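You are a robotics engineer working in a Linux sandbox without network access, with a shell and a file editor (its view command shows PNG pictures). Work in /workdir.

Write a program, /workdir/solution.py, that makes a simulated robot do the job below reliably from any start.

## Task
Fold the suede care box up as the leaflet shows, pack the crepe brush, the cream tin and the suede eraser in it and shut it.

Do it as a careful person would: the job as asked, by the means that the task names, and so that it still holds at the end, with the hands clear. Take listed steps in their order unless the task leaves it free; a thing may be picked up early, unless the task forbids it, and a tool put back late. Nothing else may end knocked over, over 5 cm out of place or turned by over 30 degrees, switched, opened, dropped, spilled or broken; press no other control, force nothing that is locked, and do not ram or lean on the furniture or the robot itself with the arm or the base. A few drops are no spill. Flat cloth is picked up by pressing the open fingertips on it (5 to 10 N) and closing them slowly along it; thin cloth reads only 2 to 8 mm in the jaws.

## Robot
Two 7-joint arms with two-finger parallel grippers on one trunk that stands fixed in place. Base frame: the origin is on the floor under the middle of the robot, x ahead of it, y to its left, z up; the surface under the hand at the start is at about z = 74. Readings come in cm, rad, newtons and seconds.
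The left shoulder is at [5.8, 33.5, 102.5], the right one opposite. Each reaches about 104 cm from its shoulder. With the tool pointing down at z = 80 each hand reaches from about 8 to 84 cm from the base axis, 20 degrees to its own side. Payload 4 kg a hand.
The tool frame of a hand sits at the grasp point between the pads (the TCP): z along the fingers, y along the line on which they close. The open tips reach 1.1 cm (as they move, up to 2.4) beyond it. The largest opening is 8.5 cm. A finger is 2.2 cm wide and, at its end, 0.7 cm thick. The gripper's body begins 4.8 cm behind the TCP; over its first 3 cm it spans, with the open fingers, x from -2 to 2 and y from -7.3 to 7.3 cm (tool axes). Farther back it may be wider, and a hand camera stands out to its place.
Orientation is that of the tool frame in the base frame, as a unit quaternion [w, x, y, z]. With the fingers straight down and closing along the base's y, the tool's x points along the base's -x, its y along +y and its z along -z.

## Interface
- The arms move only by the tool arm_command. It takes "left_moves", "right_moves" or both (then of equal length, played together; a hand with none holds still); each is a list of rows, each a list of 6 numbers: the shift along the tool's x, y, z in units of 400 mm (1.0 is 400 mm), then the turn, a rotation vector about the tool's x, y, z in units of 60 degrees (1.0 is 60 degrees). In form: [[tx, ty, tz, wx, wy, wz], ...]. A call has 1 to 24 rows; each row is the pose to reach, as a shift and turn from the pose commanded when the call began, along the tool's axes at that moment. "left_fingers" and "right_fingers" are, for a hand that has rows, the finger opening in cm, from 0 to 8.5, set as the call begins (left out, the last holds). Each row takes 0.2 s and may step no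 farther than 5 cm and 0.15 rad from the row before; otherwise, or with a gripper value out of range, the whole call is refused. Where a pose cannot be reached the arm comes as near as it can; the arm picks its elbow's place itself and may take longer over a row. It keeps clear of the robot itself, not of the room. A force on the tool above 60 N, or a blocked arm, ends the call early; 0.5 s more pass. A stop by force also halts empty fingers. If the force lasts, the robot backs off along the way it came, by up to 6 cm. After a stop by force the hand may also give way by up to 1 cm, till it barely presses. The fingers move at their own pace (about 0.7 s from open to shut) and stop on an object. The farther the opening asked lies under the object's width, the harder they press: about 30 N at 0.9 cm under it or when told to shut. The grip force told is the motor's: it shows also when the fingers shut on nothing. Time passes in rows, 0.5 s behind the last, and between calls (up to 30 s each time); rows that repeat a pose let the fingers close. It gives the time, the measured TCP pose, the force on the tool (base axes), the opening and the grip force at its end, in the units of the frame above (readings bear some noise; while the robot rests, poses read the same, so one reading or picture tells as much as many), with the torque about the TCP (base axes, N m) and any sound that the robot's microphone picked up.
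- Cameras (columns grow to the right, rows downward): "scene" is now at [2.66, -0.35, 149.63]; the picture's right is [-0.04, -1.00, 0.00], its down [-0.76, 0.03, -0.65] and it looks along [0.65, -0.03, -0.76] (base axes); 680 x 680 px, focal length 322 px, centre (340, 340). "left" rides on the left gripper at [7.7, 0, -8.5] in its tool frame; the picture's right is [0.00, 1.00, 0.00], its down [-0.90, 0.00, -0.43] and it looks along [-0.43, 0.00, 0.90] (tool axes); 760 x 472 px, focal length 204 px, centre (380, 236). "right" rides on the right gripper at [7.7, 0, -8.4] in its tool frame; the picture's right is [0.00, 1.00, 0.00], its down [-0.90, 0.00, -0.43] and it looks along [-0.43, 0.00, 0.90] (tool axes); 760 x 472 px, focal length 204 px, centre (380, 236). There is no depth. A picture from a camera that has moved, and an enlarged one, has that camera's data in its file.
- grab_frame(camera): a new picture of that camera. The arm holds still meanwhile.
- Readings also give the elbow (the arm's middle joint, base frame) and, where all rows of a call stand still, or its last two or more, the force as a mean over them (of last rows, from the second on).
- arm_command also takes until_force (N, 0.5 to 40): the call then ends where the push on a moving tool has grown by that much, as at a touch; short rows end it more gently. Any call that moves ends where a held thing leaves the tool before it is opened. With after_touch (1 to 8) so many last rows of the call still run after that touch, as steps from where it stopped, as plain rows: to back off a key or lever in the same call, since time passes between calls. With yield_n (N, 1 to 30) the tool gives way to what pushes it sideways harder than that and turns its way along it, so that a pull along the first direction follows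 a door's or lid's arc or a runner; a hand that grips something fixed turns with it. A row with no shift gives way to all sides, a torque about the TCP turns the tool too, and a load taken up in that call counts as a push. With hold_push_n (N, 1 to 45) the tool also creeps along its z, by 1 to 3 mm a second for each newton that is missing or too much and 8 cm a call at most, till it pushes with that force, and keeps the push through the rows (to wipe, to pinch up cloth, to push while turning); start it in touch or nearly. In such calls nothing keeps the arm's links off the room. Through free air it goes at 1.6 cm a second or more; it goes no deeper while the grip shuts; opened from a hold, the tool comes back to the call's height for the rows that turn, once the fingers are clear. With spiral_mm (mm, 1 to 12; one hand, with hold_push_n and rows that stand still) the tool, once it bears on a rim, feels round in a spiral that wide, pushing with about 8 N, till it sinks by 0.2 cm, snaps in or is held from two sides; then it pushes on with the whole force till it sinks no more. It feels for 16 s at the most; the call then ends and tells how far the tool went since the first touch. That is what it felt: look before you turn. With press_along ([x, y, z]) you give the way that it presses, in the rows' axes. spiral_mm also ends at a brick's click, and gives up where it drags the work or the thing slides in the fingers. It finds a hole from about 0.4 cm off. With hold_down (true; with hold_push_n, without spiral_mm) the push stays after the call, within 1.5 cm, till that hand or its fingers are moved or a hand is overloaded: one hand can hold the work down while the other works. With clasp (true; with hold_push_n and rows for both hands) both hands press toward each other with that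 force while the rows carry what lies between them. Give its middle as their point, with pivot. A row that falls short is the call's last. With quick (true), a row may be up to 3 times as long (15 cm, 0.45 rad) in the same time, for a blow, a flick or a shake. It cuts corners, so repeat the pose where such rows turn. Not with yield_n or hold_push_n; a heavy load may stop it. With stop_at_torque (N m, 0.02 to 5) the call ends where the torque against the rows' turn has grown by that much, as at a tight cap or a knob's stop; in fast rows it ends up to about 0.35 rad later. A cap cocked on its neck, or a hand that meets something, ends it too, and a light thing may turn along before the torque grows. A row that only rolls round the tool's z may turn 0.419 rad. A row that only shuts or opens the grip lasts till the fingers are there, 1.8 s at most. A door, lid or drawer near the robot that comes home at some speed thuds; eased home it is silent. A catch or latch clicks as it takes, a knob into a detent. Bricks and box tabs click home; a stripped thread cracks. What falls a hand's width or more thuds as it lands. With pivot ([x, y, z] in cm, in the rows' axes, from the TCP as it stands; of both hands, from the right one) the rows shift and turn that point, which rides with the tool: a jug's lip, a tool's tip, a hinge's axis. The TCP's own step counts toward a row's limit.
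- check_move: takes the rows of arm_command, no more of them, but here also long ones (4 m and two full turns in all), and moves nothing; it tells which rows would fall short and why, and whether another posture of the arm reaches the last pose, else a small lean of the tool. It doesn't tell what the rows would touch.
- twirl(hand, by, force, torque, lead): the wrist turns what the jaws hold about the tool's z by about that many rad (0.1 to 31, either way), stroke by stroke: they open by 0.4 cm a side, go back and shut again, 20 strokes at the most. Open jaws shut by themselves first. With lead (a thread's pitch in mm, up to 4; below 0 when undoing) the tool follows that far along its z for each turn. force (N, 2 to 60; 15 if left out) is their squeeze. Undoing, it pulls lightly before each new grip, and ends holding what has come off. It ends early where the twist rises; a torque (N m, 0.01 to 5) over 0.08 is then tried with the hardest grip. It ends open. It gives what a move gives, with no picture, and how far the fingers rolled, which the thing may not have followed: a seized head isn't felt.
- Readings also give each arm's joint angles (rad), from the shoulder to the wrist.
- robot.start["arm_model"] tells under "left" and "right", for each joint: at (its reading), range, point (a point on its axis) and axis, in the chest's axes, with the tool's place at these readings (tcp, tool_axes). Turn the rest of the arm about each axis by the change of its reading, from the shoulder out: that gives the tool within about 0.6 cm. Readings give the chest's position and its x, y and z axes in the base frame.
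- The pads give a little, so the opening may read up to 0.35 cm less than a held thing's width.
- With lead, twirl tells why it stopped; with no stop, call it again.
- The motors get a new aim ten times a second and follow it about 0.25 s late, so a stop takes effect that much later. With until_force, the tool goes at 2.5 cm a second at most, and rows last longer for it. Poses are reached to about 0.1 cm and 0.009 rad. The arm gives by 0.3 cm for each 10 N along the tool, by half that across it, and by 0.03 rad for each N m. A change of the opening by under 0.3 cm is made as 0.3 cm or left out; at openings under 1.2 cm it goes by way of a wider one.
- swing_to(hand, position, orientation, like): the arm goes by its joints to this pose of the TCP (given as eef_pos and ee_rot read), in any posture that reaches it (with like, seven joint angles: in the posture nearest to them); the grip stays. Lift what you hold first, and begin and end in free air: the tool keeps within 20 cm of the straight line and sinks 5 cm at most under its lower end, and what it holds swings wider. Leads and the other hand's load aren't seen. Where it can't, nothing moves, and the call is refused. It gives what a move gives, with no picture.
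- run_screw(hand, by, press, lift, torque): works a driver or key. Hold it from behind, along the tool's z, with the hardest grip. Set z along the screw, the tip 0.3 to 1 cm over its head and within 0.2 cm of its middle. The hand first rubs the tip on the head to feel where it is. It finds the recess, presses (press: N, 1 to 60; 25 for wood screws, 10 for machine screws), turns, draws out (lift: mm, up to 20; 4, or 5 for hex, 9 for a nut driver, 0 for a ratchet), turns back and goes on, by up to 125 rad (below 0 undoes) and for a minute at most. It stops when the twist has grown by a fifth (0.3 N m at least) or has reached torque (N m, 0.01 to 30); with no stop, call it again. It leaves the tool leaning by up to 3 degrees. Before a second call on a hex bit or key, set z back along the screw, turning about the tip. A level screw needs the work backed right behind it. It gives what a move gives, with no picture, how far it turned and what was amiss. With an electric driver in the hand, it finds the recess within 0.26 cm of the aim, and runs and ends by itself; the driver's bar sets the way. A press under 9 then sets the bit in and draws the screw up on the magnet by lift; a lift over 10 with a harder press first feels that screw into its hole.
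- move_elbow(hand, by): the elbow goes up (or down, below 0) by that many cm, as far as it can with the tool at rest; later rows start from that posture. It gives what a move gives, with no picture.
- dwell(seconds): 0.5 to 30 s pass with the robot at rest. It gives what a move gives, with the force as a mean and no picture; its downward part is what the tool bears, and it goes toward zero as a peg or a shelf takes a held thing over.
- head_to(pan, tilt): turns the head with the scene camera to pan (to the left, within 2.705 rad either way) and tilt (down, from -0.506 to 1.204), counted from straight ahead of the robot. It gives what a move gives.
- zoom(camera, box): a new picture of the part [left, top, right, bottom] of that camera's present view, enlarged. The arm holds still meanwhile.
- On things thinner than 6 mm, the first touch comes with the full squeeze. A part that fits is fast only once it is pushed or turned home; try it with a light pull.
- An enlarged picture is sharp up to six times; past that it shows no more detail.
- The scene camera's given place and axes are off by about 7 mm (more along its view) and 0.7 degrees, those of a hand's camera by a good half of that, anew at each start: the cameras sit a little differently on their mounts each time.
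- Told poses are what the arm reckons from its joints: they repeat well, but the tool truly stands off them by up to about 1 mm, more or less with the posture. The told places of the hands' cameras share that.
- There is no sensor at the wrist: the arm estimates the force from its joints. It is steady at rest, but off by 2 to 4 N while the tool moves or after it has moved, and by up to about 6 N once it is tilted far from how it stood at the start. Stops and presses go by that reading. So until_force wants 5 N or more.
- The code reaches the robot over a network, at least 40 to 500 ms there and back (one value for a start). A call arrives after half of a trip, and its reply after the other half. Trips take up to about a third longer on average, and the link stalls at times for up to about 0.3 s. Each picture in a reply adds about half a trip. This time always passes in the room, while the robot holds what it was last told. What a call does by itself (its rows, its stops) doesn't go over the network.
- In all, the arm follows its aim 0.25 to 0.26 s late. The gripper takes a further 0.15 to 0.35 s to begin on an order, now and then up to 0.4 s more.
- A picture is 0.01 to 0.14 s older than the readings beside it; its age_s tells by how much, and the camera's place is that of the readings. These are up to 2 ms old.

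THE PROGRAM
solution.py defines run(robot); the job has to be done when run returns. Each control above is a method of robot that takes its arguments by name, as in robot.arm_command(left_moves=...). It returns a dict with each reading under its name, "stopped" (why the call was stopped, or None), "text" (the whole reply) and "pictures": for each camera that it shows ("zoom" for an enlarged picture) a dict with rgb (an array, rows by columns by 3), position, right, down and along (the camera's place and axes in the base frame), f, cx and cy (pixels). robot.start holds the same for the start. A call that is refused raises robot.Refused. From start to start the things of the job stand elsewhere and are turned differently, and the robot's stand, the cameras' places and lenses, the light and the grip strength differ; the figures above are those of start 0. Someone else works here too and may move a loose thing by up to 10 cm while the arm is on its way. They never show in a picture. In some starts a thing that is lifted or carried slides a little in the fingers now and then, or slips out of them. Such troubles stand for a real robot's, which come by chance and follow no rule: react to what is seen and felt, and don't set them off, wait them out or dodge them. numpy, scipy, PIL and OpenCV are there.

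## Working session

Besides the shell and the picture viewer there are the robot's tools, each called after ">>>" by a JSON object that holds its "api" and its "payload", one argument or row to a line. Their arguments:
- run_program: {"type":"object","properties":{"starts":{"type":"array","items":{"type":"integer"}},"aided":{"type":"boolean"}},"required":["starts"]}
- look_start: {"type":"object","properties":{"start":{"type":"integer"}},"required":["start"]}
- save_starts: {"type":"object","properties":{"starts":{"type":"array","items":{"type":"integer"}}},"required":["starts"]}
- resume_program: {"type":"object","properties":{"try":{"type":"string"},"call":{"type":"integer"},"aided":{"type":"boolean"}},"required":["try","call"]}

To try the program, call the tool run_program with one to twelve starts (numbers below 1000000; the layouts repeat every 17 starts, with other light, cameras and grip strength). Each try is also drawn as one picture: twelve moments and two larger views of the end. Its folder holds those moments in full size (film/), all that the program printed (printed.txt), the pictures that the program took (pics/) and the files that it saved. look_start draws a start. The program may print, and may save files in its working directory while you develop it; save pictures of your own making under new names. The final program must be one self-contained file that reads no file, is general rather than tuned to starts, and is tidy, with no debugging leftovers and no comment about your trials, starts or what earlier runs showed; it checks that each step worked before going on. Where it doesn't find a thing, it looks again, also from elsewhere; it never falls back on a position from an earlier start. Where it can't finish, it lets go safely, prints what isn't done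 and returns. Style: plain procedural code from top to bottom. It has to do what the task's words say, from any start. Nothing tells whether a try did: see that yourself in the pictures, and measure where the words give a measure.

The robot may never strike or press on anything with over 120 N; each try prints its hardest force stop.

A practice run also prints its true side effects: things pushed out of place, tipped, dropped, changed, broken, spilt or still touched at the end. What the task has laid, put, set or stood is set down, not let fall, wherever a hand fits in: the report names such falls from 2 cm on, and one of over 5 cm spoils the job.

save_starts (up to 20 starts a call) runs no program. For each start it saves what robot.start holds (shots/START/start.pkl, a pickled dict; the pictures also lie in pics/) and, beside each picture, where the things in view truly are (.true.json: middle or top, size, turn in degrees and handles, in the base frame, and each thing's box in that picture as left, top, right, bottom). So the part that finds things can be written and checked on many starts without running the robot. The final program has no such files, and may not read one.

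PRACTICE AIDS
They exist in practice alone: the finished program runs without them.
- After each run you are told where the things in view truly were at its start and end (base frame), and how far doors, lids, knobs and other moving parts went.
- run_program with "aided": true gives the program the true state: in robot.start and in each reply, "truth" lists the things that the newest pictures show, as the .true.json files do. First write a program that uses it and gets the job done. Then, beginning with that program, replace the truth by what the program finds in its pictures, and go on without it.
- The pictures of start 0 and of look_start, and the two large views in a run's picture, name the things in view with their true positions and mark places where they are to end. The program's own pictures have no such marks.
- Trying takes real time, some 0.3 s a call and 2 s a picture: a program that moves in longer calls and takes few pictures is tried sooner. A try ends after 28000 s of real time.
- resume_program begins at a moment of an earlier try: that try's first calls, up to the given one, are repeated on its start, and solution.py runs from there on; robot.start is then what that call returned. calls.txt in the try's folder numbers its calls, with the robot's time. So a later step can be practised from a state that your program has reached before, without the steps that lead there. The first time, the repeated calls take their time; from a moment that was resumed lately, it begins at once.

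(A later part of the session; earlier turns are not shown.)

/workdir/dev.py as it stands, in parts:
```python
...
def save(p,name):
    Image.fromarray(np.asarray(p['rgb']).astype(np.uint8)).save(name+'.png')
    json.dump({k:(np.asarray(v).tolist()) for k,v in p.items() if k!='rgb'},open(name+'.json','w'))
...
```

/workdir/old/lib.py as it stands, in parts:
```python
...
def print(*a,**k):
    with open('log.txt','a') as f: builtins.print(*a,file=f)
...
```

View /workdir/runs/080_start300056/film.png

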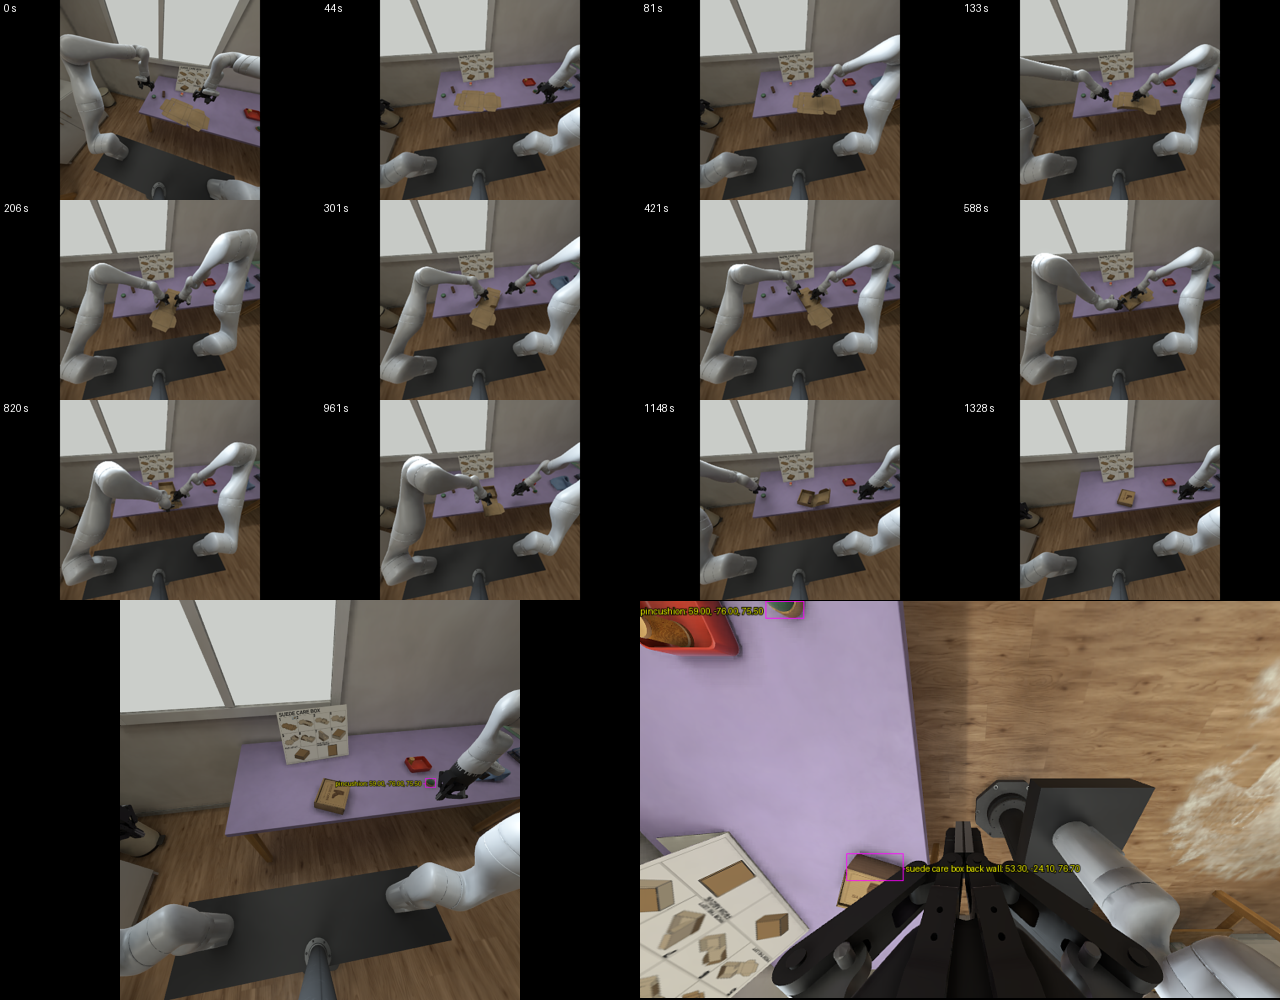

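```bash
cd /workdir && cmp solution.py old/v8/solution_final.py && echo same && for d in runs/080*; do cmp -s solution.py $d/solution.py && echo -n "same "; echo $d $(ls $d/pics/*.png | wc -l) $(ls $d/pics/*.png | tail -5 | xargs -n1 basename) "grabs after back wall:" $(awk '/dwell/{d[++n]=NR} {l[NR]=$0} END{c=0; for(i=d[n-1];i<=NR;i++) if(l[i]~/grab_frame/) c++; print c}' $d/calls.txt); done
python3 - <<'E'
import glob
for d in sorted(glob.glob('/workdir/runs/080_*')):
    L=[l.split() for l in open(d+'/calls.txt')]
    dw=[i for i,l in enumerate(L) if l[-1]=='dwell']
    print(d[-6:], ''.join({'arm_command':'a','zoom':'z','grab_frame':'G','swing_to':'|','dwell':'D'}.get(l[-1],'?') for l in L[dw[-2]:]))
E
```

```text
same
same runs/080_start300001 86 507_zoom.png 508_zoom.png 509_zoom.png 515_zoom.png 533_zoom.png grabs after back wall: 6
same runs/080_start300019 88 533_zoom.png 534_zoom.png 535_zoom.png 541_zoom.png 559_zoom.png grabs after back wall: 6
same runs/080_start300038 88 530_zoom.png 531_zoom.png 532_zoom.png 538_zoom.png 556_zoom.png grabs after back wall: 6
same runs/080_start300056 91 544_zoom.png 545_zoom.png 546_zoom.png 552_zoom.png 570_zoom.png grabs after back wall: 6
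same runs/080_start300075 86 510_zoom.png 511_zoom.png 512_zoom.png 519_zoom.png 537_zoom.png grabs after back wall: 6
same runs/080_start300095 84 504_zoom.png 505_zoom.png 506_zoom.png 512_zoom.png 530_zoom.png grabs after back wall: 6
same runs/080_start300113 87 512_zoom.png 513_zoom.png 514_zoom.png 520_zoom.png 538_zoom.png grabs after back wall: 6
same runs/080_start300131 87 520_zoom.png 521_zoom.png 522_zoom.png 530_zoom.png 548_zoom.png grabs after back wall: 6
same runs/080_start300151 85 510_zoom.png 511_zoom.png 512_zoom.png 518_zoom.png 536_zoom.png grabs after back wall: 6
same runs/080_start300159 86 505_zoom.png 506_zoom.png 507_zoom.png 513_zoom.png 531_zoom.png grabs after back wall: 6
same runs/080_start300178 90 527_zoom.png 528_zoom.png 529_zoom.png 536_zoom.png 554_zoom.png grabs after back wall: 6
same runs/080_start300186 86 507_zoom.png 509_zoom.png 510_zoom.png 516_zoom.png 534_zoom.png grabs after back wall: 6
300001 Daa|aaza|zzaaaGaaGaaaaaaaa|zzzzaaaGaaGaaaaaaaa|zzzzaaaGaaGaaaaaaaa|zzzzzzzzaaaaazaaaaaaaaaDaaa|a|z
300019 Daa|aaza|zzaaaGaaGaaaaaaaa|zzzzaaaGaaGaaaaaaaa|zzzzaaaGaaGaaaaaaaa|zzzzzzzzaaaaazaaaaaaaaaDaaa|a|z
300038 Daa|aaza|zzaaaGaaGaaaaaaaa|zzzzaaaGaaGaaaaaaaa|zzzzaaaaGaaGaaaaaaaa|zzzzzzzzaaaaazaaaaaaaaaDaaa|a|z
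300056 Daa|aaza|zzaaaGaaGaaaaaaaa|zzzzaaaGaaGaaaaaaaa|zzzzzaaaaaaaaaaaa|zzaaaaGaaGaaaaaaaa|zzzzzzzzaaaaazaaaaaaaaaDaaa|a|z
300075 Daa|aaza|zzaaaGaaGaaaaaaaa|zzzzaaaGaaGaaaaaaaa|zzzzaaaaGaaGaaaaaaaa|zzzzzzzzaaaaazaaaaaaaaaDaaa|a|z
300095 Daa|aaza|zzaaaGaaGaaaaaaaa|zzzzaaaGaaGaaaaaaaa|zzzzaaaGaaGaaaaaaaa|zzzzzzzzaaaaazaaaaaaaaaDaaa|a|z
300113 Daa|aaza|zzzaaaaaaaaa|zzaaaaGaaGaaaaaaaa|zzzzaaaGaaGaaaaaaaa|zzzzaaaGaaGaaaaaaaa|zzzzzzzzaaaaazaaaaaaaaaDaaa|a|z
300131 Daa|aaza|zzaaaaGaaGaaaaaaaa|zzzzaaaGaaGaaaaaaaa|zzzzaaaGaaGaaaaaaaa|zzzzzzzzaaaaaazaaaaaaaaaDaaa|a|z
300151 Daa|aaza|zzaaaGaaGaaaaaaaa|zzzzaaaGaaGaaaaaaaa|zzzzaaaaGaaGaaaaaaaa|zzzzzzzzaaaaazaaaaaaaaaDaaa|a|z
300159 Daa|aaza|zzzaaaaaaaaa|zzaaaGaaGaaaaaaaa|zzzzaaaGaaGaaaaaaaa|zzzzaaaGaaGaaaaaaaa|zzzzzzzzaaaaazaaaaaaaaaDaaa|a|z
300178 Daa|aaza|zzzaaaaaaaa|zzaaaGaaGaaaaaaaa|zzzzaaaGaaGaaaaaaaa|zzzzaaaGaaGaaaaaaaa|zzzzzzzzaaaaazaaaaaaaaaDaaa|a|z
300186 Daa|aaza|zzaaaGaaGaaaaaaaa|zzzzaaaGaaGaaaaaaaa|zzzzaaaGaaGaaaaaaaa|zzzzzzzzaaaaazaaaaaaaaaDaaa|a|z
```

```bash
cd /workdir && python3 - <<'E'
from PIL import Image, ImageDraw
import glob
ds=sorted(glob.glob('runs/080_*'))
S=320
sheet=Image.new('RGB',(6*S,4*S))
for i,d in enumerate(ds):
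    p=sorted(glob.glob(d+'/pics/*_zoom.png'))
    for j,f in enumerate((p[-4],p[-1])):
        im=Image.open(f).convert('RGB').resize((S,S),Image.LANCZOS)
        ImageDraw.Draw(im).text((4,4),d[-6:],fill=(255,255,0))
        sheet.paste(im,(((i%3)*2+j)*S,(i//3)*S))
sheet.save('/tmp/end_sheet_080.png')
E
```

```text
(no output)
```

View /tmp/end_sheet_080.png

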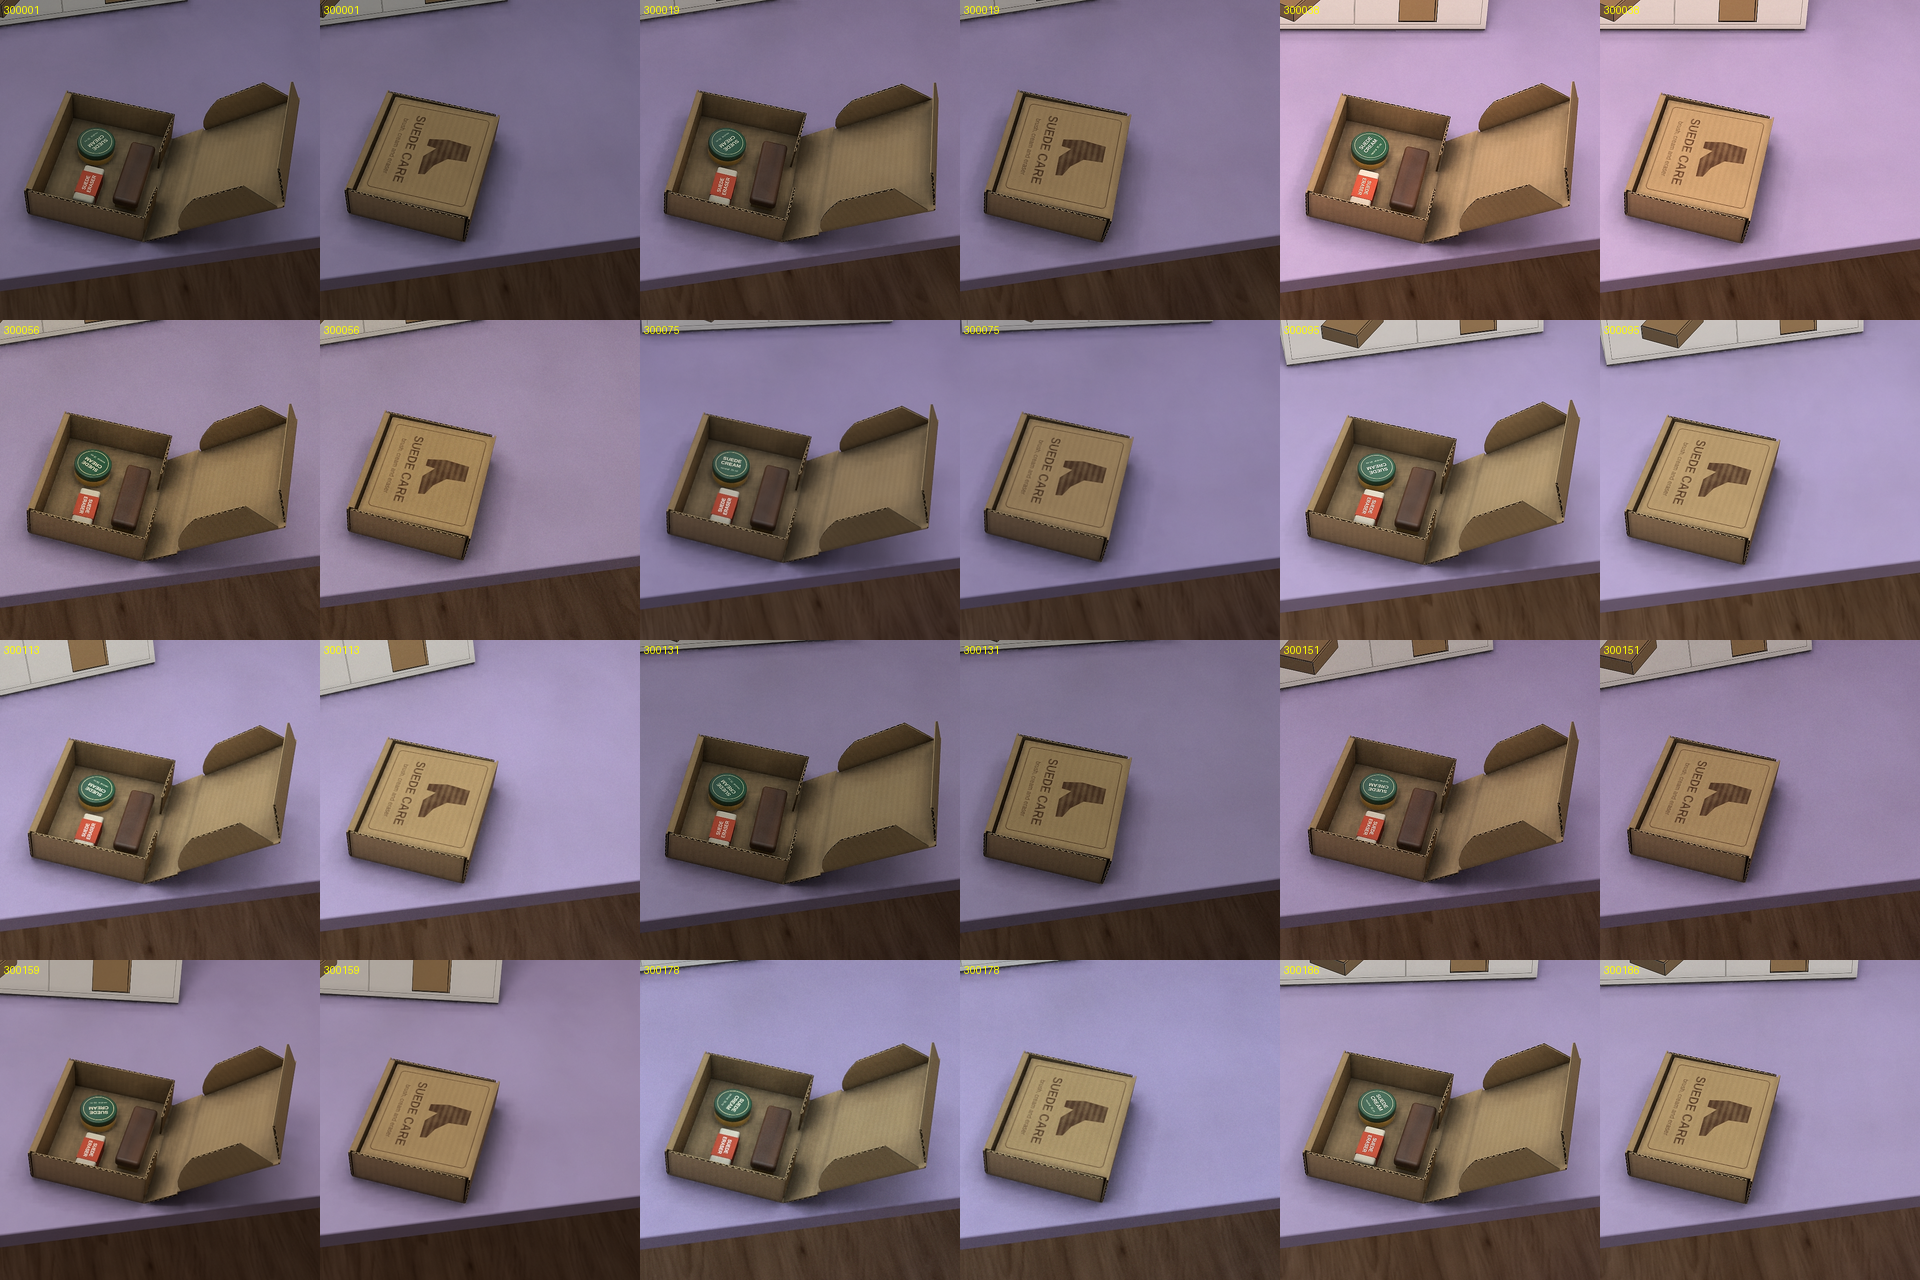

